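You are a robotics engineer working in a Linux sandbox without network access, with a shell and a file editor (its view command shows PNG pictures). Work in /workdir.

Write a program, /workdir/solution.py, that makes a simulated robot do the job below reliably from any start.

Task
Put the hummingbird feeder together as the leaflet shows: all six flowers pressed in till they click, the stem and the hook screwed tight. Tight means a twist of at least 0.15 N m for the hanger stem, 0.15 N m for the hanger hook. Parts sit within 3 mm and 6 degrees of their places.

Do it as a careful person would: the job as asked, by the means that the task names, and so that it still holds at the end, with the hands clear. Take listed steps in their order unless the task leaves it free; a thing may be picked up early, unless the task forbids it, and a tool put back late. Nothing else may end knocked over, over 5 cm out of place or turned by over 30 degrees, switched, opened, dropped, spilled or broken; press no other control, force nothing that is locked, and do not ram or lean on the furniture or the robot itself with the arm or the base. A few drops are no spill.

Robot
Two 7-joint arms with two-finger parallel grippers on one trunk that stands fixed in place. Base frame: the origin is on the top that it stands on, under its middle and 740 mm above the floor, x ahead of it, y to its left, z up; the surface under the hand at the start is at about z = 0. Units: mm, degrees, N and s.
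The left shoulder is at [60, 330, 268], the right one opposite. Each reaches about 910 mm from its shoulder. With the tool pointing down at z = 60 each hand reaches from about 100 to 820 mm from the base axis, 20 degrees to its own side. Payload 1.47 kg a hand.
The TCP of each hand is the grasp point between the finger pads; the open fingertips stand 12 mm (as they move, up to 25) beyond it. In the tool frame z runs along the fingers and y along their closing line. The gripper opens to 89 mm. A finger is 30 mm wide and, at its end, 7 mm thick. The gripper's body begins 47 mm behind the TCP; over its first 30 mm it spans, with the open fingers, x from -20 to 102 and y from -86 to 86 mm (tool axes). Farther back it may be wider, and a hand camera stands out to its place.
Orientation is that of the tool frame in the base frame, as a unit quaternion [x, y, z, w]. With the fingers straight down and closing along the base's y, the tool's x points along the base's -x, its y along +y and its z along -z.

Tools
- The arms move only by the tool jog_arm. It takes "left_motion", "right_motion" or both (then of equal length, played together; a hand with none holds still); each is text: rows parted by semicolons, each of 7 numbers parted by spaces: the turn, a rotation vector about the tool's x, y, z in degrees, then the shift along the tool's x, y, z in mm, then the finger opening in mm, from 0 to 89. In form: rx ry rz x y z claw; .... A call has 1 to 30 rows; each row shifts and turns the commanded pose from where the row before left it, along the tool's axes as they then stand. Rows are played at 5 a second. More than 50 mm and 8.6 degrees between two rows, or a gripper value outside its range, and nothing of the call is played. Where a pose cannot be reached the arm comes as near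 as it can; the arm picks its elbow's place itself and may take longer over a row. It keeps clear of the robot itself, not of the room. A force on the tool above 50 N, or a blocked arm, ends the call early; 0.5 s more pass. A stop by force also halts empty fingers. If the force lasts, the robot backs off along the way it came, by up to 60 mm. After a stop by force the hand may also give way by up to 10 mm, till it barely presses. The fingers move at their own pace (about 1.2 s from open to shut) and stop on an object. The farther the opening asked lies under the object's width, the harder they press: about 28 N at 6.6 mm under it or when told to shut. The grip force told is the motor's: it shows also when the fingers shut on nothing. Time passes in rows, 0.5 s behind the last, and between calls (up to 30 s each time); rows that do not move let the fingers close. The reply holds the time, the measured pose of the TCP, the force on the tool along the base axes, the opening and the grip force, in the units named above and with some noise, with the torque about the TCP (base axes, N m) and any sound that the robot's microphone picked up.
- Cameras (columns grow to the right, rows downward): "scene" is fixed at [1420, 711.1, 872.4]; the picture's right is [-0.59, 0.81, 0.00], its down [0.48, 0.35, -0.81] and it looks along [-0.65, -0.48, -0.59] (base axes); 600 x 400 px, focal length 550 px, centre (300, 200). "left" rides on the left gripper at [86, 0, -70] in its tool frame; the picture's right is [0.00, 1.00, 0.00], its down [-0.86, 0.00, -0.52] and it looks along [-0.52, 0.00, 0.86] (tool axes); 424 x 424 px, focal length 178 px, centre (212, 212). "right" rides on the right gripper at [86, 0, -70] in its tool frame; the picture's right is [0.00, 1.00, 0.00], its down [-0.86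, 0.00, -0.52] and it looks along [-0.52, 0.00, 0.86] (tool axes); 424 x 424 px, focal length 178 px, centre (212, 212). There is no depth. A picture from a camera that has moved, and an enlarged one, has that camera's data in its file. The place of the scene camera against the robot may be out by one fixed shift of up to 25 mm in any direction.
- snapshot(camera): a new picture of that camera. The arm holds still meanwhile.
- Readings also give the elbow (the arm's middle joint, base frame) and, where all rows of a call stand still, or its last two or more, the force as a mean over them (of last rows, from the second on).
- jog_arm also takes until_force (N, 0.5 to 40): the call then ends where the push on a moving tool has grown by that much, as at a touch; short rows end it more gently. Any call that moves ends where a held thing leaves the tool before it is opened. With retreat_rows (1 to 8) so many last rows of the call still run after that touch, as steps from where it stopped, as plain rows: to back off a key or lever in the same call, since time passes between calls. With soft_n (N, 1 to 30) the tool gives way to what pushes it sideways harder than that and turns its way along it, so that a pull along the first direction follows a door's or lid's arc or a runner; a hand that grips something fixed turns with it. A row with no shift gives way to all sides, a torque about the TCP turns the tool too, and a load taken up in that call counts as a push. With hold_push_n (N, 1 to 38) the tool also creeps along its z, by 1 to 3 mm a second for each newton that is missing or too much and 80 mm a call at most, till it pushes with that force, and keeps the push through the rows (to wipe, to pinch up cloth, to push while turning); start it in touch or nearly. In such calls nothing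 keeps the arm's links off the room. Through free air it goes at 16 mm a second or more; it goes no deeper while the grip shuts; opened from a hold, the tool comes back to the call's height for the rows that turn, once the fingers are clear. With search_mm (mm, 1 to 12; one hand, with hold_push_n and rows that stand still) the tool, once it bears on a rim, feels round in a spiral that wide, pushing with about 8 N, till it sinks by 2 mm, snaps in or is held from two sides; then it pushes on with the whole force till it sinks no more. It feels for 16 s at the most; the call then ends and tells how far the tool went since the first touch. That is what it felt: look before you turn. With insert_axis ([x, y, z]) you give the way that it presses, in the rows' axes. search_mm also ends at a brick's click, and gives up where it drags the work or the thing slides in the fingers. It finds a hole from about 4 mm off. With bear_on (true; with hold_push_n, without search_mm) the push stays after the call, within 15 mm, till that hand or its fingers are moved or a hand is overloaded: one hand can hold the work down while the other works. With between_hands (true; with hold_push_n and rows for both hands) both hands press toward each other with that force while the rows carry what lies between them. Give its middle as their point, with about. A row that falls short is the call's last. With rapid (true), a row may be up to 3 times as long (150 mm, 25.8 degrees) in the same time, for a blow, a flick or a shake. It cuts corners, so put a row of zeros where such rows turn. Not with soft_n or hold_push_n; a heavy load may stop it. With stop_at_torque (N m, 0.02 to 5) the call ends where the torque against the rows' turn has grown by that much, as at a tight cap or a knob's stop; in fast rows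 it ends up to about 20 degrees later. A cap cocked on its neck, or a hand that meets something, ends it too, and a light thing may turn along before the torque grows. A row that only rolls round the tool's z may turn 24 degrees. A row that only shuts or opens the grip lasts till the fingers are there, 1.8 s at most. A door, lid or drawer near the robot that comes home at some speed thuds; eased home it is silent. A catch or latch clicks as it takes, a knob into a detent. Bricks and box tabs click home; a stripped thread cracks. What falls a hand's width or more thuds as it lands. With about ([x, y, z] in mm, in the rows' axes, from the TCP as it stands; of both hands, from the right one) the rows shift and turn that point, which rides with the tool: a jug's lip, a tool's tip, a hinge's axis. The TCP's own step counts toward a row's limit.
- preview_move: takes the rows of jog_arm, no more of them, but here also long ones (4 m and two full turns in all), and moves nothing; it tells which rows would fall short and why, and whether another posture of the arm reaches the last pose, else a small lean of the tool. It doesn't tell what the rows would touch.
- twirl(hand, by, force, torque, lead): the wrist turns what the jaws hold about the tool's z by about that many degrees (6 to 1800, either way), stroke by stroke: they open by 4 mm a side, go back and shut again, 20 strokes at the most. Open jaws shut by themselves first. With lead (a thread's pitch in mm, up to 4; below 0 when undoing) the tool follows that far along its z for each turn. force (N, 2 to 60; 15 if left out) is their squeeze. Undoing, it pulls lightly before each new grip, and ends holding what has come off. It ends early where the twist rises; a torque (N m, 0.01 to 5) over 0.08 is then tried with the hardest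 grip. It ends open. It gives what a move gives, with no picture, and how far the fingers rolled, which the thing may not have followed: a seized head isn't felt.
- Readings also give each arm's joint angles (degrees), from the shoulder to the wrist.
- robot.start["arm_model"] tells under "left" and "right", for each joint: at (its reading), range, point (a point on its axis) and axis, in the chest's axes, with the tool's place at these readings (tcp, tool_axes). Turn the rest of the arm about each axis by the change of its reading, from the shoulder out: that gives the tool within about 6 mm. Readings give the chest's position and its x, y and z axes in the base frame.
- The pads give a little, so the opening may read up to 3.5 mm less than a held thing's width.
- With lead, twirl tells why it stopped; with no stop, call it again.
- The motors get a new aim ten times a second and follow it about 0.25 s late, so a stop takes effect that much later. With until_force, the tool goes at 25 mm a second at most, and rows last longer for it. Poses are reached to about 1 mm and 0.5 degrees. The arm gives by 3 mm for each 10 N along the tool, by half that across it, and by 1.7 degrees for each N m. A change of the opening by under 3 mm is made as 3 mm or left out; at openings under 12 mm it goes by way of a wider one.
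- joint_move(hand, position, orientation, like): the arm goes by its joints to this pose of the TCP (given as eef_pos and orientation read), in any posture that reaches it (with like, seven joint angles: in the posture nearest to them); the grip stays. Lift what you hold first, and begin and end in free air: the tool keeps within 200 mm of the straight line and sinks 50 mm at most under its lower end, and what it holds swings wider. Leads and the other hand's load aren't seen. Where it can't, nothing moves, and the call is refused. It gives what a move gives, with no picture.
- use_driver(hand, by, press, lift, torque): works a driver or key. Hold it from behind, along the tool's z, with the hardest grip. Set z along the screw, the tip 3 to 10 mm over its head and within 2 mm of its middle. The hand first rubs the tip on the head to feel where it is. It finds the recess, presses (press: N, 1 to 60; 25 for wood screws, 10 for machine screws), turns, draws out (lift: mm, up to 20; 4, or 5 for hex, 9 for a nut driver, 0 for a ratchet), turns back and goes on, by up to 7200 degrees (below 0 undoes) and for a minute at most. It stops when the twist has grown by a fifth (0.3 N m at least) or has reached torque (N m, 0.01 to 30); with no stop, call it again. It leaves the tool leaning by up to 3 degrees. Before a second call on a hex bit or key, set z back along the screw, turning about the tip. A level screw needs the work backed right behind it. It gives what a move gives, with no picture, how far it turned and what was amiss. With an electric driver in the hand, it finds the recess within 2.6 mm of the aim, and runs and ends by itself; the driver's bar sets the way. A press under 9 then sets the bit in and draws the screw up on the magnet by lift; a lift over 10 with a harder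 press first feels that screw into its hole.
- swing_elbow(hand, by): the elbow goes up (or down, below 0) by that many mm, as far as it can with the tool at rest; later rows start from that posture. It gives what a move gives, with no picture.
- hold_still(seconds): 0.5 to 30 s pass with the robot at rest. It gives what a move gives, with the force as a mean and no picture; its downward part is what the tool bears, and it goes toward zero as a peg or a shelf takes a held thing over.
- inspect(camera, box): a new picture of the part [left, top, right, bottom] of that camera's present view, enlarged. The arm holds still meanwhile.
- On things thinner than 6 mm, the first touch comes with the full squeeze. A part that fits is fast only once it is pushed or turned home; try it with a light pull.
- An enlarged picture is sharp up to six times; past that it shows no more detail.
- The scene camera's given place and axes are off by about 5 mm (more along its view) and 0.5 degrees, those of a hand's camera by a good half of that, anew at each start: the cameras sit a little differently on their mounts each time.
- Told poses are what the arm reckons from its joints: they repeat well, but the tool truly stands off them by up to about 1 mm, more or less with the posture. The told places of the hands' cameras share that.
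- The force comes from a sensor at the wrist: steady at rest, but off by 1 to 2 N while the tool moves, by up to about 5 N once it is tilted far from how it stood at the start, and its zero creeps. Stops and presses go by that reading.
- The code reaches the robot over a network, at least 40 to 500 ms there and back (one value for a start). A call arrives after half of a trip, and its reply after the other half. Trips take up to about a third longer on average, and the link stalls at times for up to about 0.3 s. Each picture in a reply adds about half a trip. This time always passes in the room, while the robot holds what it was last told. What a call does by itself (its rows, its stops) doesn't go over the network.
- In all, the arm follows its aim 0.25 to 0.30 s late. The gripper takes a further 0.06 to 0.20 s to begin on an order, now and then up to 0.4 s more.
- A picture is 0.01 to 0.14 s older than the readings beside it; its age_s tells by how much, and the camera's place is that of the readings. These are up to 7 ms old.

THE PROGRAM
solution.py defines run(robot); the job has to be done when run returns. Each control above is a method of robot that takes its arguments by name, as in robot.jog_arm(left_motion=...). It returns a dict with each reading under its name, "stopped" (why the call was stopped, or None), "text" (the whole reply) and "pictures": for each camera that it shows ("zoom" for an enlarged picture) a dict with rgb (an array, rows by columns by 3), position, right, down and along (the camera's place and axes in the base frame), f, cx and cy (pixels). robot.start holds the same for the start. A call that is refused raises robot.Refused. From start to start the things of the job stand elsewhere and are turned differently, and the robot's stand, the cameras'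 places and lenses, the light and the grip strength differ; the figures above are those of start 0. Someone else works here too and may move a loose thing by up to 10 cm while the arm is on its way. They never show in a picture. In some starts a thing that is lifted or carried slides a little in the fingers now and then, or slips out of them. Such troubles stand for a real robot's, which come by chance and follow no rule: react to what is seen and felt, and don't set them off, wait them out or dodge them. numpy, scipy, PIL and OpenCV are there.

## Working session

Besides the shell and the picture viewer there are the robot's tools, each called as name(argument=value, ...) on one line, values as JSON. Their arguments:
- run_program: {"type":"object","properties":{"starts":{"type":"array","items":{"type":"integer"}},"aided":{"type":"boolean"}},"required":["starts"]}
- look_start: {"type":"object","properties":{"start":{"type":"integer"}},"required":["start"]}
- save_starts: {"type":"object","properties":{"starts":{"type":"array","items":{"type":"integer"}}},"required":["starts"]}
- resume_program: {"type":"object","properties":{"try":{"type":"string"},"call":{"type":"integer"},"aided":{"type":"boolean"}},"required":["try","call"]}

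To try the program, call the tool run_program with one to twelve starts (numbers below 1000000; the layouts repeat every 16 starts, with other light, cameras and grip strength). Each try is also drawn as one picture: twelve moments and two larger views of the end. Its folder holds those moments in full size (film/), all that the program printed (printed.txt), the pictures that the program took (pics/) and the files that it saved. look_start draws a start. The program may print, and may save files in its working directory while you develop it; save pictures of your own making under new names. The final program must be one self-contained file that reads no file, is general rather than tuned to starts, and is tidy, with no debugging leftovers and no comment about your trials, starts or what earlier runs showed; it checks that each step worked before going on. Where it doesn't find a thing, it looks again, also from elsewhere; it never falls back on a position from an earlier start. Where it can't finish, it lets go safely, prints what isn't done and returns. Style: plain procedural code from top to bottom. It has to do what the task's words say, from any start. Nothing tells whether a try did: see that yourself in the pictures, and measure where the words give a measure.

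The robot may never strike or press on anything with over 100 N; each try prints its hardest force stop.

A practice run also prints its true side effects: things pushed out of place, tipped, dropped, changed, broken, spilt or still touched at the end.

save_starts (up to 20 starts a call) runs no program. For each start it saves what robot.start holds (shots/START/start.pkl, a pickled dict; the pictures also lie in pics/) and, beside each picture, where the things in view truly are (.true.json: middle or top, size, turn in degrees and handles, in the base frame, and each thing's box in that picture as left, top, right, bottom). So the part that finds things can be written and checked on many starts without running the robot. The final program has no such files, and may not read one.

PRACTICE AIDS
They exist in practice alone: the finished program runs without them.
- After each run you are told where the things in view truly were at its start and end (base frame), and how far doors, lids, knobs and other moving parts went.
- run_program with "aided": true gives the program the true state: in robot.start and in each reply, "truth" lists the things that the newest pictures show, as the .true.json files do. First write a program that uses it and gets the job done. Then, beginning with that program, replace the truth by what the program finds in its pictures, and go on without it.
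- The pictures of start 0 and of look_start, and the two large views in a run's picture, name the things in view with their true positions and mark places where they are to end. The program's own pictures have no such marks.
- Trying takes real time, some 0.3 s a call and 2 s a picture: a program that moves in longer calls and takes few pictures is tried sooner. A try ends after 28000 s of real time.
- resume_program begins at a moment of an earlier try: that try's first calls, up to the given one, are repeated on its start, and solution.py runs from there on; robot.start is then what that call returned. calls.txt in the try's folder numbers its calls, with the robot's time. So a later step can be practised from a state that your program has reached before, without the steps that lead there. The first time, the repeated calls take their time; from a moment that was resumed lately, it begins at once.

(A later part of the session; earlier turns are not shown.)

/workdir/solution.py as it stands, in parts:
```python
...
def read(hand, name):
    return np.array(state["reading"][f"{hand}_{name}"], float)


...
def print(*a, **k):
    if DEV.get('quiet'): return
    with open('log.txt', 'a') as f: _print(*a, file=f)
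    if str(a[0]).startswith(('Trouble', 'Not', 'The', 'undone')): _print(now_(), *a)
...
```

run_program(starts=[176,177,178,179,180,181,182,183,184,185,186,187], aided=true)

```text
start 176: the program ran to its end; ended at 1173 s after 669 calls; force stops 0; side effects: none; picture: runs/043_start176/film.png
truly, at the start (base frame, mm): feeder dish middle [552.0, -6.0, 30.0], turned 171.0 degrees; feeder cover middle [634.0, -293.0, 24.0], turned 106.0 degrees; ant moat middle [480.0, 296.0, 25.0], turned 151.0 degrees; feeder flower middle [600.0, 166.0, 22.0], turned 27.0 degrees; feeder flower middle [569.0, 440.0, 22.0], turned 136.0 degrees; feeder flower middle [364.0, 298.0, 22.0], turned 148.0 degrees; feeder flower middle [365.0, 194.0, 19.0], turned 84.0 degrees; feeder flower middle [446.0, 147.0, 9.0], turned -106.0 degrees; feeder flower middle [664.0, 431.0, 22.0], turned 134.0 degrees; hanger stem middle [450.0, 220.0, 65.0], turned 90.0 degrees; hanger hook middle [690.0, 279.0, 12.0], turned -108.0 degrees; feeder leaflet middle [202.0, 8.0, 133.0], turned 81.0 degrees; white peg board middle [520.0, 305.0, 12.0], turned 90.0 degrees
truly, at the end (base frame, mm): feeder dish middle [566.0, 1.0, 30.0], turned 142.0 degrees; feeder cover middle [566.0, 2.0, 41.0], turned 94.0 degrees; ant moat middle [567.0, 2.0, 144.0], turned 107.0 degrees; feeder flower middle [570.0, -52.0, 43.0], turned -12.0 degrees; feeder flower middle [611.0, 32.0, 43.0], turned 62.0 degrees; feeder flower middle [522.0, -29.0, 43.0], turned 85.0 degrees; feeder flower middle [562.0, 56.0, 43.0], turned 144.0 degrees; feeder flower middle [615.0, -22.0, 43.0], turned -173.0 degrees; feeder flower middle [518.0, 25.0, 43.0], turned 47.0 degrees; hanger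 stem middle [566.0, 1.0, 109.0], turned 176.0 degrees; hanger hook middle [566.0, 2.0, 186.0], turned 150.0 degrees; white cutting board middle [537.0, -344.0, 5.0], turned 95.0 degrees; white peg board middle [520.0, 305.0, 12.0], turned 90.0 degrees
[c42 t72] Trouble: the cover has slipped out of the right hand.
[c85 t142] Trouble: the cover had to be taken off the dish first.
[c129 t220] Trouble: the cover has slipped out of the right hand.
[c382 t632] Trouble: the flower had to be taken out into the open first.
[c669 t1172] The feeder is put together.

start 177: the program ran to its end; ended at 879 s after 504 calls; force stops 0; side effects: none; picture: runs/043_start177/film.png
truly, at the start (base frame, mm): feeder dish middle [597.0, -92.0, 30.0], turned -74.0 degrees; feeder cover middle [582.0, -503.0, 24.0], turned -114.0 degrees; ant moat middle [575.0, 51.0, 22.0], turned -79.0 degrees; feeder flower middle [485.0, 77.0, 22.0], turned 67.0 degrees; feeder flower middle [709.0, 161.0, 22.0], turned -134.0 degrees; feeder flower middle [567.0, 275.0, 22.0], turned 147.0 degrees; feeder flower middle [631.0, 312.0, 19.0], turned -179.0 degrees; feeder flower middle [427.0, 226.0, 22.0], turned 122.0 degrees; feeder flower middle [721.0, 275.0, 19.0], turned 67.0 degrees; hanger stem middle [495.0, 122.0, 65.0], turned 85.0 degrees; hanger hook middle [724.0, 52.0, 13.0], turned 21.0 degrees; feeder leaflet middle [256.0, -52.0, 133.0], turned 86.0 degrees; white peg board middle [571.0, 201.0, 12.0], turned 85.0 degrees
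truly, at the end (base frame, mm): feeder dish middle [605.0, -84.0, 30.0], turned -96.0 degrees; feeder cover middle [605.0, -84.0, 41.0], turned -81.0 degrees; ant moat middle [605.0, -84.0, 144.0], turned -52.0 degrees; feeder flower middle [613.0, -137.0, 43.0], turned -48.0 degrees; feeder flower middle [656.0, -103.0, 43.0], turned -177.0 degrees; feeder flower middle [647.0, -50.0, 43.0], turned 94.0 degrees; feeder flower middle [597.0, -31.0, 43.0], turned 23.0 degrees; feeder flower middle [563.0, -118.0, 43.0], turned 71.0 degrees; feeder flower middle [555.0, -65.0, 43.0], turned -35.0 degrees; hanger stem middle [605.0, -84.0, 109.0], turned 169.0 degrees; hanger hook middle [604.0, -84.0, 186.0], turned 151.0 degrees; white cutting board middle [577.0, -459.0, 5.0], turned 90.0 degrees
[c504 t879] The feeder is put together.

start 178: the program ran to its end; ended at 979 s after 539 calls; force stops 0; side effects: none; picture: runs/043_start178/film.png
truly, at the start (base frame, mm): feeder dish middle [578.0, -41.0, 30.0], turned -88.0 degrees; feeder cover middle [593.0, -281.0, 24.0], turned 91.0 degrees; ant moat middle [391.0, 405.0, 25.0], turned 26.0 degrees; feeder flower middle [598.0, 200.0, 19.0], turned -96.0 degrees; feeder flower middle [378.0, 231.0, 22.0], turned -54.0 degrees; feeder flower middle [682.0, 377.0, 22.0], turned 163.0 degrees; feeder flower middle [524.0, 197.0, 22.0], turned -164.0 degrees; feeder flower middle [521.0, 283.0, 22.0], turned 103.0 degrees; feeder flower middle [445.0, 298.0, 22.0], turned 102.0 degrees; hanger stem middle [451.0, 214.0, 65.0], turned 89.0 degrees; hanger hook middle [682.0, 441.0, 13.0], turned -109.0 degrees; feeder leaflet middle [199.0, 8.0, 133.0], turned 80.0 degrees; white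 peg board middle [522.0, 298.0, 12.0], turned 89.0 degrees
truly, at the end (base frame, mm): feeder dish middle [584.0, -29.0, 30.0], turned -129.0 degrees; feeder cover middle [584.0, -30.0, 41.0], turned 78.0 degrees; ant moat middle [583.0, -30.0, 144.0], turned -46.0 degrees; feeder flower middle [594.0, 23.0, 43.0], turned 53.0 degrees; feeder flower middle [532.0, -47.0, 43.0], turned -111.0 degrees; feeder flower middle [543.0, 6.0, 43.0], turned 77.0 degrees; feeder flower middle [573.0, -83.0, 43.0], turned 120.0 degrees; feeder flower middle [624.0, -65.0, 43.0], turned 37.0 degrees; feeder flower middle [635.0, -13.0, 43.0], turned 36.0 degrees; hanger stem middle [584.0, -29.0, 109.0], turned 161.0 degrees; hanger hook middle [583.0, -29.0, 186.0], turned 138.0 degrees; white cutting board middle [525.0, -334.0, 5.0], turned 87.0 degrees; white peg board middle [522.0, 298.0, 12.0], turned 89.0 degrees
[c430 t754] Trouble: the hook had to be taken out into the open first.
[c539 t979] The feeder is put together.

start 179: the program ran to its end; ended at 879 s after 537 calls; force stops 0; side effects: none; picture: runs/043_start179/film.png
truly, at the start (base frame, mm): feeder dish middle [640.0, -144.0, 30.0], turned -128.0 degrees; feeder cover middle [620.0, -444.0, 24.0], turned 68.0 degrees; ant moat middle [722.0, 264.0, 25.0], turned 147.0 degrees; feeder flower middle [685.0, 361.0, 9.0], turned 53.0 degrees; feeder flower middle [701.0, 91.0, 22.0], turned 177.0 degrees; feeder flower middle [581.0, 293.0, 19.0], turned 80.0 degrees; feeder flower middle [565.0, 36.0, 9.0], turned 86.0 degrees; feeder flower middle [391.0, 227.0, 9.0], turned 46.0 degrees; feeder flower middle [430.0, 95.0, 22.0], turned -28.0 degrees; hanger stem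 middle [500.0, 120.0, 65.0], turned 90.0 degrees; hanger hook middle [644.0, 165.0, 18.0], turned 171.0 degrees; feeder leaflet middle [246.0, -152.0, 133.0], turned 90.0 degrees; white peg board middle [570.0, 205.0, 12.0], turned 90.0 degrees
truly, at the end (base frame, mm): feeder dish middle [652.0, -134.0, 30.0], turned -160.0 degrees; feeder cover middle [652.0, -133.0, 41.0], turned 57.0 degrees; ant moat middle [652.0, -134.0, 144.0], turned 87.0 degrees; feeder flower middle [628.0, -85.0, 43.0], turned -41.0 degrees; feeder flower middle [622.0, -178.0, 43.0], turned 112.0 degrees; feeder flower middle [598.0, -130.0, 43.0], turned -175.0 degrees; feeder flower middle [676.0, -182.0, 43.0], turned 96.0 degrees; feeder flower middle [682.0, -88.0, 43.0], turned -100.0 degrees; feeder flower middle [706.0, -136.0, 43.0], turned -61.0 degrees; hanger stem middle [652.0, -134.0, 109.0], turned 163.0 degrees; hanger hook middle [652.0, -134.0, 186.0], turned -32.0 degrees; white cutting board middle [566.0, -434.0, 5.0], turned 87.0 degrees; feeder leaflet middle [246.0, -152.0, 133.0], turned 90.0 degrees
[c426 t672] Trouble: the hook has slipped out of the left hand.
[c537 t879] The feeder is put together.

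start 180: the program ran to its end; ended at 1117 s after 584 calls; force stops 0; side effects: none; picture: runs/043_start180/film.png
truly, at the start (base frame, mm): feeder dish middle [623.0, -178.0, 30.0], turned 109.0 degrees; feeder cover middle [548.0, -421.0, 24.0], turned -81.0 degrees; ant moat middle [569.0, 168.0, 25.0], turned -2.0 degrees; feeder flower middle [445.0, 169.0, 22.0], turned -53.0 degrees; feeder flower middle [575.0, 69.0, 22.0], turned 83.0 degrees; feeder flower middle [622.0, 268.0, 27.0], turned -65.0 degrees; feeder flower middle [566.0, 278.0, 22.0], turned -175.0 degrees; feeder flower middle [485.0, 276.0, 22.0], turned 148.0 degrees; feeder flower middle [455.0, 220.0, 22.0], turned 3.0 degrees; hanger stem middle [512.0, 112.0, 65.0], turned 90.0 degrees; hanger hook middle [639.0, 78.0, 18.0], turned -76.0 degrees; feeder leaflet middle [257.0, -168.0, 133.0], turned 79.0 degrees; white peg board middle [581.0, 197.0, 12.0], turned 90.0 degrees
truly, at the end (base frame, mm): feeder dish middle [636.0, -171.0, 30.0], turned 70.0 degrees; feeder cover middle [637.0, -171.0, 41.0], turned -98.0 degrees; ant moat middle [637.0, -170.0, 144.0], turned -48.0 degrees; feeder flower middle [630.0, -225.0, 43.0], turned -79.0 degrees; feeder flower middle [644.0, -118.0, 43.0], turned 164.0 degrees; feeder flower middle [587.0, -192.0, 43.0], turned -61.0 degrees; feeder flower middle [687.0, -151.0, 43.0], turned 108.0 degrees; feeder flower middle [594.0, -138.0, 43.0], turned 61.0 degrees; feeder flower middle [680.0, -204.0, 43.0], turned -65.0 degrees; hanger stem middle [636.0, -171.0, 109.0], turned 137.0 degrees; hanger hook middle [636.0, -170.0, 186.0], turned 127.0 degrees; white cutting board middle [575.0, -458.0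, 5.0], turned 89.0 degrees; feeder leaflet middle [257.0, -168.0, 133.0], turned 79.0 degrees
[c116 t215] Trouble: the left hand did not get hold of the flower.
[c272 t494] Trouble: a flower that lay on its face had to be turned over first.
[c305 t559] Trouble: the left hand did not get hold of the flower.
[c584 t1117] The feeder is put together.

start 181: the program ran to its end; ended at 909 s after 531 calls; force stops 0; side effects: none; picture: runs/043_start181/film.png
truly, at the start (base frame, mm): feeder dish middle [489.0, -118.0, 30.0], turned -78.0 degrees; feeder cover middle [431.0, -423.0, 24.0], turned -120.0 degrees; ant moat middle [407.0, 265.0, 25.0], turned 10.0 degrees; feeder flower middle [647.0, 208.0, 9.0], turned -165.0 degrees; feeder flower middle [598.0, 336.0, 22.0], turned -24.0 degrees; feeder flower middle [347.0, 339.0, 22.0], turned 25.0 degrees; feeder flower middle [312.0, 129.0, 22.0], turned -69.0 degrees; feeder flower middle [477.0, 208.0, 22.0], turned 74.0 degrees; feeder flower middle [480.0, 79.0, 22.0], turned -122.0 degrees; hanger stem middle [398.0, 120.0, 65.0], turned 88.0 degrees; hanger hook middle [344.0, 234.0, 18.0], turned 66.0 degrees; white peg board middle [471.0, 203.0, 12.0], turned 88.0 degrees; feeder leaflet middle [173.0, -25.0, 133.0], turned 88.0 degrees; white cutting board middle [477.0, -396.0, 5.0], turned 85.0 degrees
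truly, at the end (base frame, mm): feeder dish middle [498.0, -110.0, 30.0], turned -109.0 degrees; feeder cover middle [498.0, -110.0, 41.0], turned -107.0 degrees; ant moat middle [497.0, -110.0, 144.0], turned -17.0 degrees; feeder flower middle [551.0, -97.0, 43.0], turned 38.0 degrees; feeder flower middle [461.0, -71.0, 43.0], turned -101.0 degrees; feeder flower middle [514.0, -58.0, 43.0], turned -60.0 degrees; feeder flower middle [535.0, -149.0, 43.0], turned -102.0 degrees; feeder flower middle [446.0, -122.0, 43.0], turned 14.0 degrees; feeder flower middle [483.0, -162.0, 43.0], turned 139.0 degrees; hanger stem middle [498.0, -110.0, 109.0], turned 148.0 degrees; hanger hook middle [497.0, -110.0, 186.0], turned 142.0 degrees; white cutting board middle [477.0, -396.0, 5.0], turned 85.0 degrees
[c423 t698] Trouble: the hook had to be taken out into the open first.
[c531 t909] The feeder is put together.

start 182: the program ran to its end; ended at 1149 s after 656 calls; force stops 0; side effects: none; picture: runs/043_start182/film.png
truly, at the start (base frame, mm): feeder dish middle [530.0, -104.0, 30.0], turned -105.0 degrees; feeder cover middle [680.0, -356.0, 24.0], turned -4.0 degrees; ant moat middle [520.0, 173.0, 25.0], turned -159.0 degrees; feeder flower middle [637.0, 237.0, 19.0], turned -75.0 degrees; feeder flower middle [562.0, 307.0, 9.0], turned -98.0 degrees; feeder flower middle [698.0, 325.0, 9.0], turned 108.0 degrees; feeder flower middle [717.0, 226.0, 22.0], turned 139.0 degrees; feeder flower middle [413.0, 93.0, 22.0], turned -79.0 degrees; feeder flower middle [614.0, 35.0, 19.0], turned -159.0 degrees; hanger stem middle [500.0, 70.0, 65.0], turned 90.0 degrees; hanger hook middle [423.0, 233.0, 17.0], turned -179.0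 degrees; feeder leaflet middle [241.0, -78.0, 133.0], turned 91.0 degrees; white cutting board middle [574.0, -375.0, 5.0], turned 91.0 degrees; white peg board middle [570.0, 155.0, 12.0], turned 90.0 degrees
truly, at the end (base frame, mm): feeder dish middle [535.0, -87.0, 30.0], turned -157.0 degrees; feeder cover middle [535.0, -87.0, 41.0], turned -20.0 degrees; ant moat middle [534.0, -88.0, 144.0], turned 131.0 degrees; feeder flower middle [525.0, -34.0, 43.0], turned 148.0 degrees; feeder flower middle [586.0, -105.0, 43.0], turned -161.0 degrees; feeder flower middle [484.0, -69.0, 43.0], turned -108.0 degrees; feeder flower middle [494.0, -122.0, 43.0], turned 43.0 degrees; feeder flower middle [576.0, -52.0, 43.0], turned -150.0 degrees; feeder flower middle [545.0, -140.0, 43.0], turned -131.0 degrees; hanger stem middle [535.0, -87.0, 109.0], turned 139.0 degrees; hanger hook middle [535.0, -87.0, 186.0], turned 118.0 degrees; white cutting board middle [574.0, -375.0, 5.0], turned 91.0 degrees
[c190 t306] Trouble: the flower does not go into its place.
[c305 t509] Trouble: the flower had to be taken out into the open first.
[c374 t625] Trouble: the flower had to be taken out into the open first.
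[c656 t1149] The feeder is put together.

start 183: the program ran to its end; ended at 937 s after 552 calls; force stops 0; side effects: none; picture: runs/043_start183/film.png
truly, at the start (base frame, mm): feeder dish middle [599.0, -149.0, 30.0], turned 108.0 degrees; feeder cover middle [507.0, -401.0, 24.0], turned -93.0 degrees; ant moat middle [540.0, 137.0, 25.0], turned 150.0 degrees; feeder flower middle [749.0, 300.0, 9.0], turned -8.0 degrees; feeder flower middle [421.0, 198.0, 22.0], turned -22.0 degrees; feeder flower middle [712.0, 94.0, 19.0], turned -85.0 degrees; feeder flower middle [650.0, 35.0, 22.0], turned -110.0 degrees; feeder flower middle [508.0, 240.0, 22.0], turned 130.0 degrees; feeder flower middle [634.0, 121.0, 22.0], turned 161.0 degrees; hanger stem middle [500.0, 60.0, 65.0], turned 92.0 degrees; hanger hook middle [432.0, 281.0, 13.0], turned -7.0 degrees; feeder leaflet middle [256.0, -227.0, 133.0], turned 90.0 degrees; white peg board middle [567.0, 147.0, 12.0], turned 92.0 degrees
truly, at the end (base frame, mm): feeder dish middle [611.0, -143.0, 30.0], turned 79.0 degrees; feeder cover middle [612.0, -142.0, 41.0], turned -104.0 degrees; ant moat middle [611.0, -143.0, 144.0], turned 105.0 degrees; feeder flower middle [573.0, -105.0, 43.0], turned -104.0 degrees; feeder flower middle [560.0, -157.0, 43.0], turned -83.0 degrees; feeder flower middle [599.0, -195.0, 43.0], turned -153.0 degrees; feeder flower middle [650.0, -180.0, 43.0], turned 178.0 degrees; feeder flower middle [625.0, -90.0, 43.0], turned 45.0 degrees; feeder flower middle [664.0, -127.0, 43.0], turned -96.0 degrees; hanger stem middle [611.0, -143.0, 109.0], turned 162.0 degrees; hanger hook middle [611.0, -142.0, 186.0], turned 134.0 degrees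; feeder leaflet middle [256.0, -227.0, 133.0], turned 90.0 degrees; white cutting board middle [572.0, -469.0, 5.0], turned 93.0 degrees
[c37 t62] Trouble: the cover has slipped out of the right hand.
[c552 t937] The feeder is put together.

start 184: the program ran to its end; ended at 898 s after 510 calls; force stops 0; side effects: none; picture: runs/043_start184/film.png
truly, at the start (base frame, mm): feeder dish middle [557.0, -72.0, 30.0], turned 28.0 degrees; feeder cover middle [576.0, -442.0, 24.0], turned 86.0 degrees; ant moat middle [620.0, 108.0, 22.0], turned 23.0 degrees; feeder flower middle [537.0, 274.0, 22.0], turned 100.0 degrees; feeder flower middle [398.0, 113.0, 22.0], turned 153.0 degrees; feeder flower middle [525.0, 403.0, 9.0], turned -65.0 degrees; feeder flower middle [443.0, 246.0, 22.0], turned 83.0 degrees; feeder flower middle [423.0, 182.0, 22.0], turned -11.0 degrees; feeder flower middle [687.0, 139.0, 22.0], turned -67.0 degrees; hanger stem middle [469.0, 158.0, 65.0], turned 96.0 degrees; hanger hook middle [387.0, 333.0, 18.0], turned -98.0 degrees; feeder leaflet middle [206.0, 57.0, 133.0], turned 86.0 degrees; white cutting board middle [544.0, -352.0, 5.0], turned 90.0 degrees
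truly, at the end (base frame, mm): feeder dish middle [568.0, -59.0, 30.0], turned -14.0 degrees; feeder cover middle [568.0, -59.0, 41.0], turned 92.0 degrees; ant moat middle [567.0, -59.0, 144.0], turned 30.0 degrees; feeder flower middle [520.0, -34.0, 43.0], turned 3.0 degrees; feeder flower middle [570.0, -113.0, 43.0], turned 93.0 degrees; feeder flower middle [566.0, -5.0, 43.0], turned 103.0 degrees; feeder flower middle [614.0, -31.0, 43.0], turned 18.0 degrees; feeder flower middle [522.0, -88.0, 43.0], turned -73.0 degrees; feeder flower middle [616.0, -85.0, 43.0], turned -108.0 degrees; hanger stem middle [568.0, -59.0, 109.0], turned 162.0 degrees; hanger hook middle [568.0, -59.0, 186.0], turned 138.0 degrees; white cutting board middle [544.0, -352.0, 5.0], turned 90.0 degrees
[c510 t898] The feeder is put together.

start 185: the program ran to its end; ended at 1123 s after 607 calls; force stops 0; side effects: none; picture: runs/043_start185/film.png
truly, at the start (base frame, mm): feeder dish middle [588.0, -141.0, 30.0], turned 0.0 degrees; feeder cover middle [608.0, -365.0, 24.0], turned -71.0 degrees; ant moat middle [488.0, 142.0, 25.0], turned 70.0 degrees; feeder flower middle [420.0, 139.0, 22.0], turned -15.0 degrees; feeder flower middle [749.0, 137.0, 9.0], turned -56.0 degrees; feeder flower middle [555.0, 161.0, 19.0], turned 132.0 degrees; feeder flower middle [448.0, 28.0, 22.0], turned -71.0 degrees; feeder flower middle [413.0, 191.0, 22.0], turned 64.0 degrees; feeder flower middle [658.0, 227.0, 22.0], turned 62.0 degrees; hanger stem middle [500.0, 20.0, 65.0], turned 90.0 degrees; hanger hook middle [490.0, 246.0, 12.0], turned -52.0 degrees; feeder leaflet middle [259.0, -148.0, 133.0], turned 92.0 degrees; white peg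 board middle [570.0, 105.0, 12.0], turned 90.0 degrees
truly, at the end (base frame, mm): feeder dish middle [598.0, -132.0, 30.0], turned -20.0 degrees; feeder cover middle [599.0, -131.0, 41.0], turned -78.0 degrees; ant moat middle [598.0, -132.0, 144.0], turned 77.0 degrees; feeder flower middle [559.0, -167.0, 43.0], turned -42.0 degrees; feeder flower middle [588.0, -78.0, 43.0], turned -112.0 degrees; feeder flower middle [650.0, -148.0, 43.0], turned -143.0 degrees; feeder flower middle [610.0, -184.0, 43.0], turned -91.0 degrees; feeder flower middle [547.0, -114.0, 43.0], turned 9.0 degrees; feeder flower middle [639.0, -95.0, 43.0], turned 43.0 degrees; hanger stem middle [598.0, -132.0, 109.0], turned 177.0 degrees; hanger hook middle [598.0, -132.0, 186.0], turned 141.0 degrees; white cutting board middle [568.0, -476.0, 5.0], turned 93.0 degrees; feeder leaflet middle [259.0, -148.0, 133.0], turned 92.0 degrees
[c250 t422] Trouble: the flower cannot be gripped where it lies.
[c258 t438] Trouble: the flower cannot be gripped where it lies.
[c459 t821] Trouble: the left hand did not get hold of the hook.
[c487 t878] Trouble: the hook had to be taken out into the open first.
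[c607 t1123] The feeder is put together.

start 186: the program ran to its end; ended at 948 s after 537 calls; force stops 0; side effects: none; picture: runs/043_start186/film.png
truly, at the start (base frame, mm): feeder dish middle [498.0, -48.0, 30.0], turned 5.0 degrees; feeder cover middle [691.0, -315.0, 24.0], turned 163.0 degrees; ant moat middle [646.0, 72.0, 25.0], turned -15.0 degrees; feeder flower middle [721.0, 132.0, 22.0], turned -117.0 degrees; feeder flower middle [381.0, 214.0, 9.0], turned -149.0 degrees; feeder flower middle [717.0, 206.0, 22.0], turned -16.0 degrees; feeder flower middle [449.0, 298.0, 22.0], turned -48.0 degrees; feeder flower middle [764.0, 310.0, 9.0], turned 104.0 degrees; feeder flower middle [578.0, 353.0, 14.0], turned -129.0 degrees; hanger stem middle [500.0, 120.0, 65.0], turned 90.0 degrees; hanger hook middle [567.0, 194.0, 18.0], turned 19.0 degrees; feeder leaflet middle [274.0, -125.0, 133.0], turned 89.0 degrees; white peg board middle [570.0, 205.0, 12.0], turned 90.0 degrees; white cutting board middle [589.0, -328.0, 5.0], turned 92.0 degrees
truly, at the end (base frame, mm): feeder dish middle [508.0, -40.0, 30.0], turned -24.0 degrees; feeder cover middle [508.0, -39.0, 41.0], turned 167.0 degrees; ant moat middle [508.0, -41.0, 144.0], turned -6.0 degrees; feeder flower middle [561.0, -51.0, 43.0], turned -167.0 degrees; feeder flower middle [524.0, -91.0, 43.0], turned -124.0 degrees; feeder flower middle [471.0, -79.0, 43.0], turned -96.0 degrees; feeder flower middle [544.0, 0.0, 43.0], turned -94.0 degrees; feeder flower middle [455.0, -28.0, 43.0], turned 5.0 degrees; feeder flower middle [492.0, 12.0, 43.0], turned -71.0 degrees; hanger stem middle [508.0, -40.0, 109.0], turned 167.0 degrees; hanger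 hook middle [508.0, -40.0, 186.0], turned 151.0 degrees; white cutting board middle [589.0, -328.0, 5.0], turned 92.0 degrees
[c251 t408] Trouble: the flower had to be taken out into the open first.
[c537 t948] The feeder is put together.

start 187: the program ran to its end; ended at 1137 s after 656 calls; force stops 0; side effects: none; picture: runs/043_start187/film.png
truly, at the start (base frame, mm): feeder dish middle [520.0, -37.0, 30.0], turned -144.0 degrees; feeder cover middle [493.0, -410.0, 24.0], turned -121.0 degrees; ant moat middle [501.0, 434.0, 25.0], turned -76.0 degrees; feeder flower middle [631.0, 192.0, 22.0], turned -66.0 degrees; feeder flower middle [659.0, 284.0, 22.0], turned -90.0 degrees; feeder flower middle [383.0, 345.0, 22.0], turned -168.0 degrees; feeder flower middle [532.0, 355.0, 22.0], turned 149.0 degrees; feeder flower middle [711.0, 171.0, 9.0], turned 108.0 degrees; feeder flower middle [617.0, 458.0, 9.0], turned 59.0 degrees; hanger stem middle [452.0, 221.0, 65.0], turned 91.0 degrees; hanger hook middle [412.0, 437.0, 13.0], turned -21.0 degrees; feeder leaflet middle [228.0, -27.0, 133.0], turned 92.0 degrees; white peg board middle [521.0, 307.0, 12.0], turned 91.0 degrees; white cutting board middle [528.0, -336.0, 5.0], turned 88.0 degrees
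truly, at the end (base frame, mm): feeder dish middle [525.0, -29.0, 30.0], turned -173.0 degrees; feeder cover middle [525.0, -29.0, 41.0], turned -104.0 degrees; ant moat middle [525.0, -28.0, 144.0], turned -166.0 degrees; feeder flower middle [564.0, -66.0, 43.0], turned -35.0 degrees; feeder flower middle [577.0, -14.0, 43.0], turned -176.0 degrees; feeder flower middle [538.0, 23.0, 43.0], turned 122.0 degrees; feeder flower middle [474.0, -44.0, 43.0], turned 70.0 degrees; feeder flower middle [513.0, -82.0, 43.0], turned 0.0 degrees; feeder flower middle [486.0, 8.0, 43.0], turned 118.0 degrees; hanger stem middle [525.0, -29.0, 109.0], turned 173.0 degrees; hanger hook middle [524.0, -29.0, 186.0], turned 158.0 degrees; white cutting board middle [528.0, -336.0, 5.0], turned 88.0 degrees; white peg board middle [521.0, 307.0, 12.0], turned 91.0 degrees
[c38 t64] Trouble: the cover has slipped out of the right hand.
[c487 t818] Trouble: the left hand did not get hold of the hook.
[c509 t854] Trouble: the left hand did not get hold of the hook.
[c548 t925] Trouble: the hook had to be taken out into the open first.
[c656 t1137] The feeder is put together.
```

```bash
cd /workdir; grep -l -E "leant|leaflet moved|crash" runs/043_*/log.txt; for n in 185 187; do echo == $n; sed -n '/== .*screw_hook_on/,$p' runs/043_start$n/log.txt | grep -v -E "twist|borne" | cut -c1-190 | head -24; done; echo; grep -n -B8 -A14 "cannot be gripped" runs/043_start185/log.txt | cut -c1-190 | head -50
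```

```text
== 185
== [c441 t784] screw_hook_on
   [c446 t793] locate right d072 cover [596.6, -133.0, 27.2] tilt 0.0 agree 0.98 moved [-0.  0. -0.] TRUE d=[ 0.5 -0.  -4.1] tilt 0 
     stop [c457 t818] stopped in row 1 (left  hand): the held thing left the tool; the commanded pose is now the measured one [494.5 246.5  39.3] F [-0.4, 0.2, 0.3] Tz 0.0
   [c459 t821] pick FAILED d074 agree 0.85
Trouble: the left hand did not get hold of the hook.
    [c459 t821] free_hands 3
   [c465 t829] locate right d075 cover [596.6, -133.3, 27.2] tilt 0.0 agree 0.98 moved [-0.  0. -0.] TRUE d=[ 0.6 -0.3 -4.1] tilt 0 
   [c473 t844] examine d077 hook [506.4, 259.8, 9.0] tilt 85.4 agree 0.77 TRUE d=[ 0.2  0.2 -1.9] tilt 86 
   [c481 t862] pick left None w 53.9 hd -30 tl 0 d078 hook [506.5, 259.6, 9.0] tilt 85.3 agree 0.84 moved [ 0.1 -0.1 -0. ] 
     stop [c485 t875] stopped in row 8 (left force [452.4  82.1  43.7] F [-0.4, 0.2, 0.6] Tz 0.0
   [c487 t878] set_down  
Trouble: the hook had to be taken out into the open first.
    [c487 t878] free_hands 4
   [c500 t901] survey {'board': ([570.0, 106.0], 0), 'leaflet': ([354.0, -142.0], 2)}[('dish', [598.0, -124.0]), ('cover', [598.0, -124.0]), ('flower', [652.0, -120.0]), ('flower', [622.0, -
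   [c504 t907] locate right d079 cover [595.6, -132.6, 27.2] tilt 0.0 agree 0.94 moved [0. 0. 0.] TRUE d=[-0.4  0.4 -4.1] tilt 0 
   [c512 t922] examine d081 hook [472.8, 91.8, 20.6] tilt 100.1 agree 0.77 TRUE d=[ 0.1  0.6 -2.1] tilt 101 
   [c520 t942] pick left (5.6, -96, -8, 3) w 21.7 hd 33 tl 6 d082 hook [473.3, 92.0, 20.6] tilt 100.2 agree 0.92 moved [0.5 0.2 0.1] 
   [c521 t942] measure_held d083 hook agree 0.94 shift(tool) [-0.  -0.5 -0.6] axis change 1.2 w 21.7 TRUE d=[ 0.9  1.3 -1.1] tilt 102 
   [c527 t955] measure_held d084 hook agree 0.90 shift(tool) [ 0.  -0.  -0.3] axis change 0.4 w 21.7 TRUE d=[ 0.3 -1.6 -1.2] tilt 30 
   [c535 t966] measure_held d085 hook agree 0.78 shift(tool) [-0.2  0.3  0.3] axis change 0.2 w 4.7 TRUE d=[ 0.4 -0.3 -1.4] tilt 30 
   [c538 t973] hand_over  
   [c540 t977] measure_held d086 hook agree 0.89 shift(tool) [ 0.1 -0.   0. ] axis change 0.1 w 4.7 TRUE d=[ 0.8 -0.2 -0.6] tilt 0 
   [c541 t977] find_stud d087 stud [596.1, -133.6, 164.7] tilt 0.0 agree 0.84 moved [ 0.5 -0.9  0. ] 
     stop [c546 t986] stopped in row 4 (righ force [ 596.5 -133.6  209. ] F [-1.2, 0.3, 0.0] Tz 0.01
== 187
== [c470 t786] screw_hook_on
   [c475 t795] locate right d070 cover [548.6, -32.1, 27.1] tilt 0.0 agree 0.63 moved [-0.3  0.8  0. ] TRUE d=[-0.1 -0.4 -4.2] tilt 0 
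     stop [c485 t816] stopped in row 10 (lef force [419.6 465.2  32.2] F [-0.7, -0.2, 1.7] Tz -0.05
   [c487 t818] pick FAILED d072 agree 0.90
Trouble: the left hand did not get hold of the hook.
    [c487 t818] free_hands 2
   [c493 t826] locate right d073 cover [548.6, -30.2, 27.1] tilt 0.0 agree 0.63 moved [-0.3  0.9  0. ] TRUE d=[-0.   0.7 -4.2] tilt 0 
   [c501 t840] examine d075 hook [421.2, 461.7, 9.9] tilt 84.7 agree 0.81 TRUE d=[-0.2  0.2 -0.6] tilt 85 
     stop [c507 t852] stopped in row 10 (lef force [420.4 464.2  32.5] F [-1.0, 0.8, 2.0] Tz -0.04
   [c509 t854] pick FAILED d076 agree 0.90
Trouble: the left hand did not get hold of the hook.
    [c509 t854] free_hands 3
   [c522 t875] survey {'board': ([520.0, 306.0], 1), 'leaflet': ([318.0, -16.0], 3)}[('dish', [521.0, -39.0]), ('cover', [522.0, -38.0]), ('flower', [567.0, -8.0]), ('flower', [518.0, 16.0])
   [c526 t881] locate right d077 cover [525.4, -30.2, 27.1] tilt 0.0 agree 0.92 moved [-0.  0. -0.] TRUE d=[ 0.4  1.8 -4.2] tilt 0 
   [c534 t894] examine d079 hook [421.4, 461.6, 9.6] tilt 84.5 agree 0.80 TRUE d=[ 0.1  0.  -0.8] tilt 85 
   [c542 t911] pick left None w 54.0 hd -30 tl 0 d080 hook [421.3, 461.8, 9.7] tilt 84.5 agree 0.85 moved [-0.1  0.2  0. ] 
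     stop [c546 t922] stopped in row 8 (left force [402.3 249.5  43.4] F [0.1, 0.6, 0.0] Tz -0.03
   [c548 t925] set_down  
Trouble: the hook had to be taken out into the open first.
    [c548 t925] free_hands 4
   [c554 t935] locate right d081 cover [549.2, -30.8, 27.1] tilt 0.0 agree 0.63 moved [-0.3  0.5  0. ] TRUE d=[ 0.5  0.4 -4.2] tilt 0 
   [c562 t948] examine d083 hook [405.4, 270.5, 20.8] tilt 101.9 agree 0.77 TRUE d=[-1.  -0.1 -2.7] tilt 102 
   [c570 t968] pick left (5.6, 96, 8, 3) w 21.6 hd -99 tl 8 d084 hook [406.5, 271.1, 20.9] tilt 102.0 agree 0.88 moved [1.1 0.6 0.1] 
   [c571 t968] measure_held d085 hook agree 0.92 shift(tool) [-0.1 -0.  -0.6] axis change 0.1 w 21.6 TRUE d=[-0.8  1.  -1.3] tilt 102 

49-   [c215 t368] lower [615.2 -94.2  39.7] depth 6.2 hd -45 tl 1 
50-   [c222 t376] locate left d038 cover [588.3, -141.4, 27.2] tilt 0.0 agree 0.98 moved [ 0.  0. -0.] TRUE d=[ 0.3 -0.4 -4. ] tilt 0 
51-   [c222 t376] open_holes open 2 filled 4 
52-   [c233 t399] pick left (19, 0, 0, 6) w 27.9 hd -15 tl 1 d041 flower [413.4, 191.0, 9.1] tilt 0.7 agree 0.97 moved [0.3 0.5 0. ] 
53-   [c237 t405] measure_held d042 flower agree 0.74 shift(tool) [ 0.3 -0.2 -0. ] axis change 1.3 w 27.9 TRUE d=[ 0.5 -0.2 -1.6] tilt 1 
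54-   [c240 t410] lower [ 534.4 -143.2   39.7] depth 5.5 hd -45 tl 1 
55-   [c247 t418] locate left d043 cover [587.9, -142.7, 27.2] tilt 0.0 agree 0.99 moved [ 0. -0.  0.] TRUE d=[-0.1 -0.6 -4. ] tilt 0 
56-   [c247 t418] open_holes open 1 filled 5 
57:Trouble: the flower cannot be gripped where it lies.
58-    [c250 t422] free_hands 1
59-   [c255 t433] locate left d046 cover [586.8, -143.0, 27.2] tilt 0.0 agree 0.98 moved [ 0.  0. -0.] TRUE d=[-1.2 -1.  -4. ] tilt 0 
60-   [c255 t433] open_holes open 1 filled 5 
61:Trouble: the flower cannot be gripped where it lies.
62-    [c258 t438] free_hands 2
63-   [c270 t462] survey {'board': ([568.0, 106.0], 0), 'leaflet': ([354.0, -144.0], 2)}[('dish', [590.0, -131.0]), ('cover', [589.0, -131.0]), ('stem', [500.0, 19.0]), ('flower', [742.0, 13
64-   [c275 t472] locate left d049 cover [587.6, -143.4, 27.2] tilt 0.0 agree 0.98 moved [ 0. -0. -0.] TRUE d=[-0.4 -1.4 -4. ] tilt 0 
65-   [c275 t472] open_holes open 1 filled 5 
66-   [c287 t494] pick left (19, 60, -8, 3) w 28.5 hd 28 tl 6 d052 flower [741.0, 132.6, 1.8] tilt 59.9 agree 0.97 moved [-1.2  1.   0. ] 
67-   [c291 t501] measure_held d053 flower agree 0.90 shift(tool) [ 0.1 -0.5 -0. ] axis change 1.5 w 28.5 TRUE d=[ 1.7 -0.1 -0.9] tilt 3 
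68-   [c294 t506] lower [561.6 -96.4  39.7] depth 6.4 hd -15 tl 58 
69-   [c301 t516] locate left d054 cover [587.8, -142.3, 27.2] tilt 0.0 agree 0.98 moved [-0.  0. -0.] TRUE d=[-0.2 -0.3 -4.1] tilt 0 
70-   [c301 t516] open_holes open 0 filled 6 
71-== [c301 t516] press_flowers
72-   [c306 t526] locate right d056 cover [588.6, -141.0, 27.2] tilt 0.0 agree 0.97 moved [-0.  0. -0.] TRUE d=[ 0.6  1.  -4.1] tilt 0 
73-   [c306 t526] open_holes open 0 filled 6 
74-     stop [c309 t534] stopped in row 11 (rig force [ 643.5 -140.6   78.4] F [-0.7, 0.0, 0.0] Tz 0.0
75-      [c309 t534] ['heard: snap']
```

```bash
cd /workdir && cat src/[a-w]_*.py > solution.py && python3 -m py_compile solution.py && wc solution.py && grep -n -E "truth|DEV|open\(|pickle|\.pkl|runs/|time\.|TODO" solution.py; grep -n "print(" solution.py; grep -n "#" solution.py | grep -v -- "-----"; python3 - <<'EOF'
import ast,re
s=open('/workdir/solution.py').read(); t=ast.parse(s)
names=[n.name for n in t.body if isinstance(n,ast.FunctionDef)]
for n in t.body:
    if isinstance(n,ast.Assign):
        for x in ast.walk(n.targets[0]):
            if isinstance(x,ast.Name): names.append(x.id)
print('unused:',[n for n in names if len(re.findall(r'\b%s\b'%n,s))<2])
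print('dups:',[n for n in set(names) if names.count(n)>1])
print('longest line',max(map(len,s.split('\n'))), 'over 130:',sum(len(l)>130 for l in s.split('\n')))
for f in [n for n in t.body if isinstance(n,ast.FunctionDef)]:
    used={x.id for x in ast.walk(f) if isinstance(x,ast.Name) and isinstance(x.ctx,ast.Load)}
    st={x.id for x in ast.walk(f) if isinstance(x,ast.Name) and isinstance(x.ctx,ast.Store)}|{a.arg for a in f.args.args}
    u=[x for x in st-used if x!='_']
    if u: print(f.name,u)
EOF
cp solution.py final_044.py
```

```text
 1822 11027 83664 solution.py
1794:            print(f"Trouble: {trouble}.")
1822:    print("Not done: " + ", ".join(text for _, _, text in undone) + "." if undone else "The feeder is put together.")
94:# A shape is a list of convex pieces. Its origin is the middle of its foot, its z its axis.
133:# The room that a part takes, as rounded boxes: half length, half width, bottom, top.
143:# Where a part can be gripped: height on its axis, width there, and how much less it is liked.
152:# Heights on the finished feeder, above the table.
156:# For each screwed part, the twist in N m that it must resist in the grip, and the millimetres of push
157:# that keep the feeder from turning meanwhile. The grip slips on the stem, so the fingertips finish it.
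158:# The hook's twist, well above the 0.15 asked, also passes through the stem and so proves both.
161:# How far a pose may be off in a fit: along x, y, z and about them.
1154:# A grasp is the tool's pose in the part's frame, the width gripped, a cost, and a name for its family:
1155:# the grasps of a family differ only by a turn about the part's axis.
unused: ['run']
dups: []
longest line 138 over 130: 4
```

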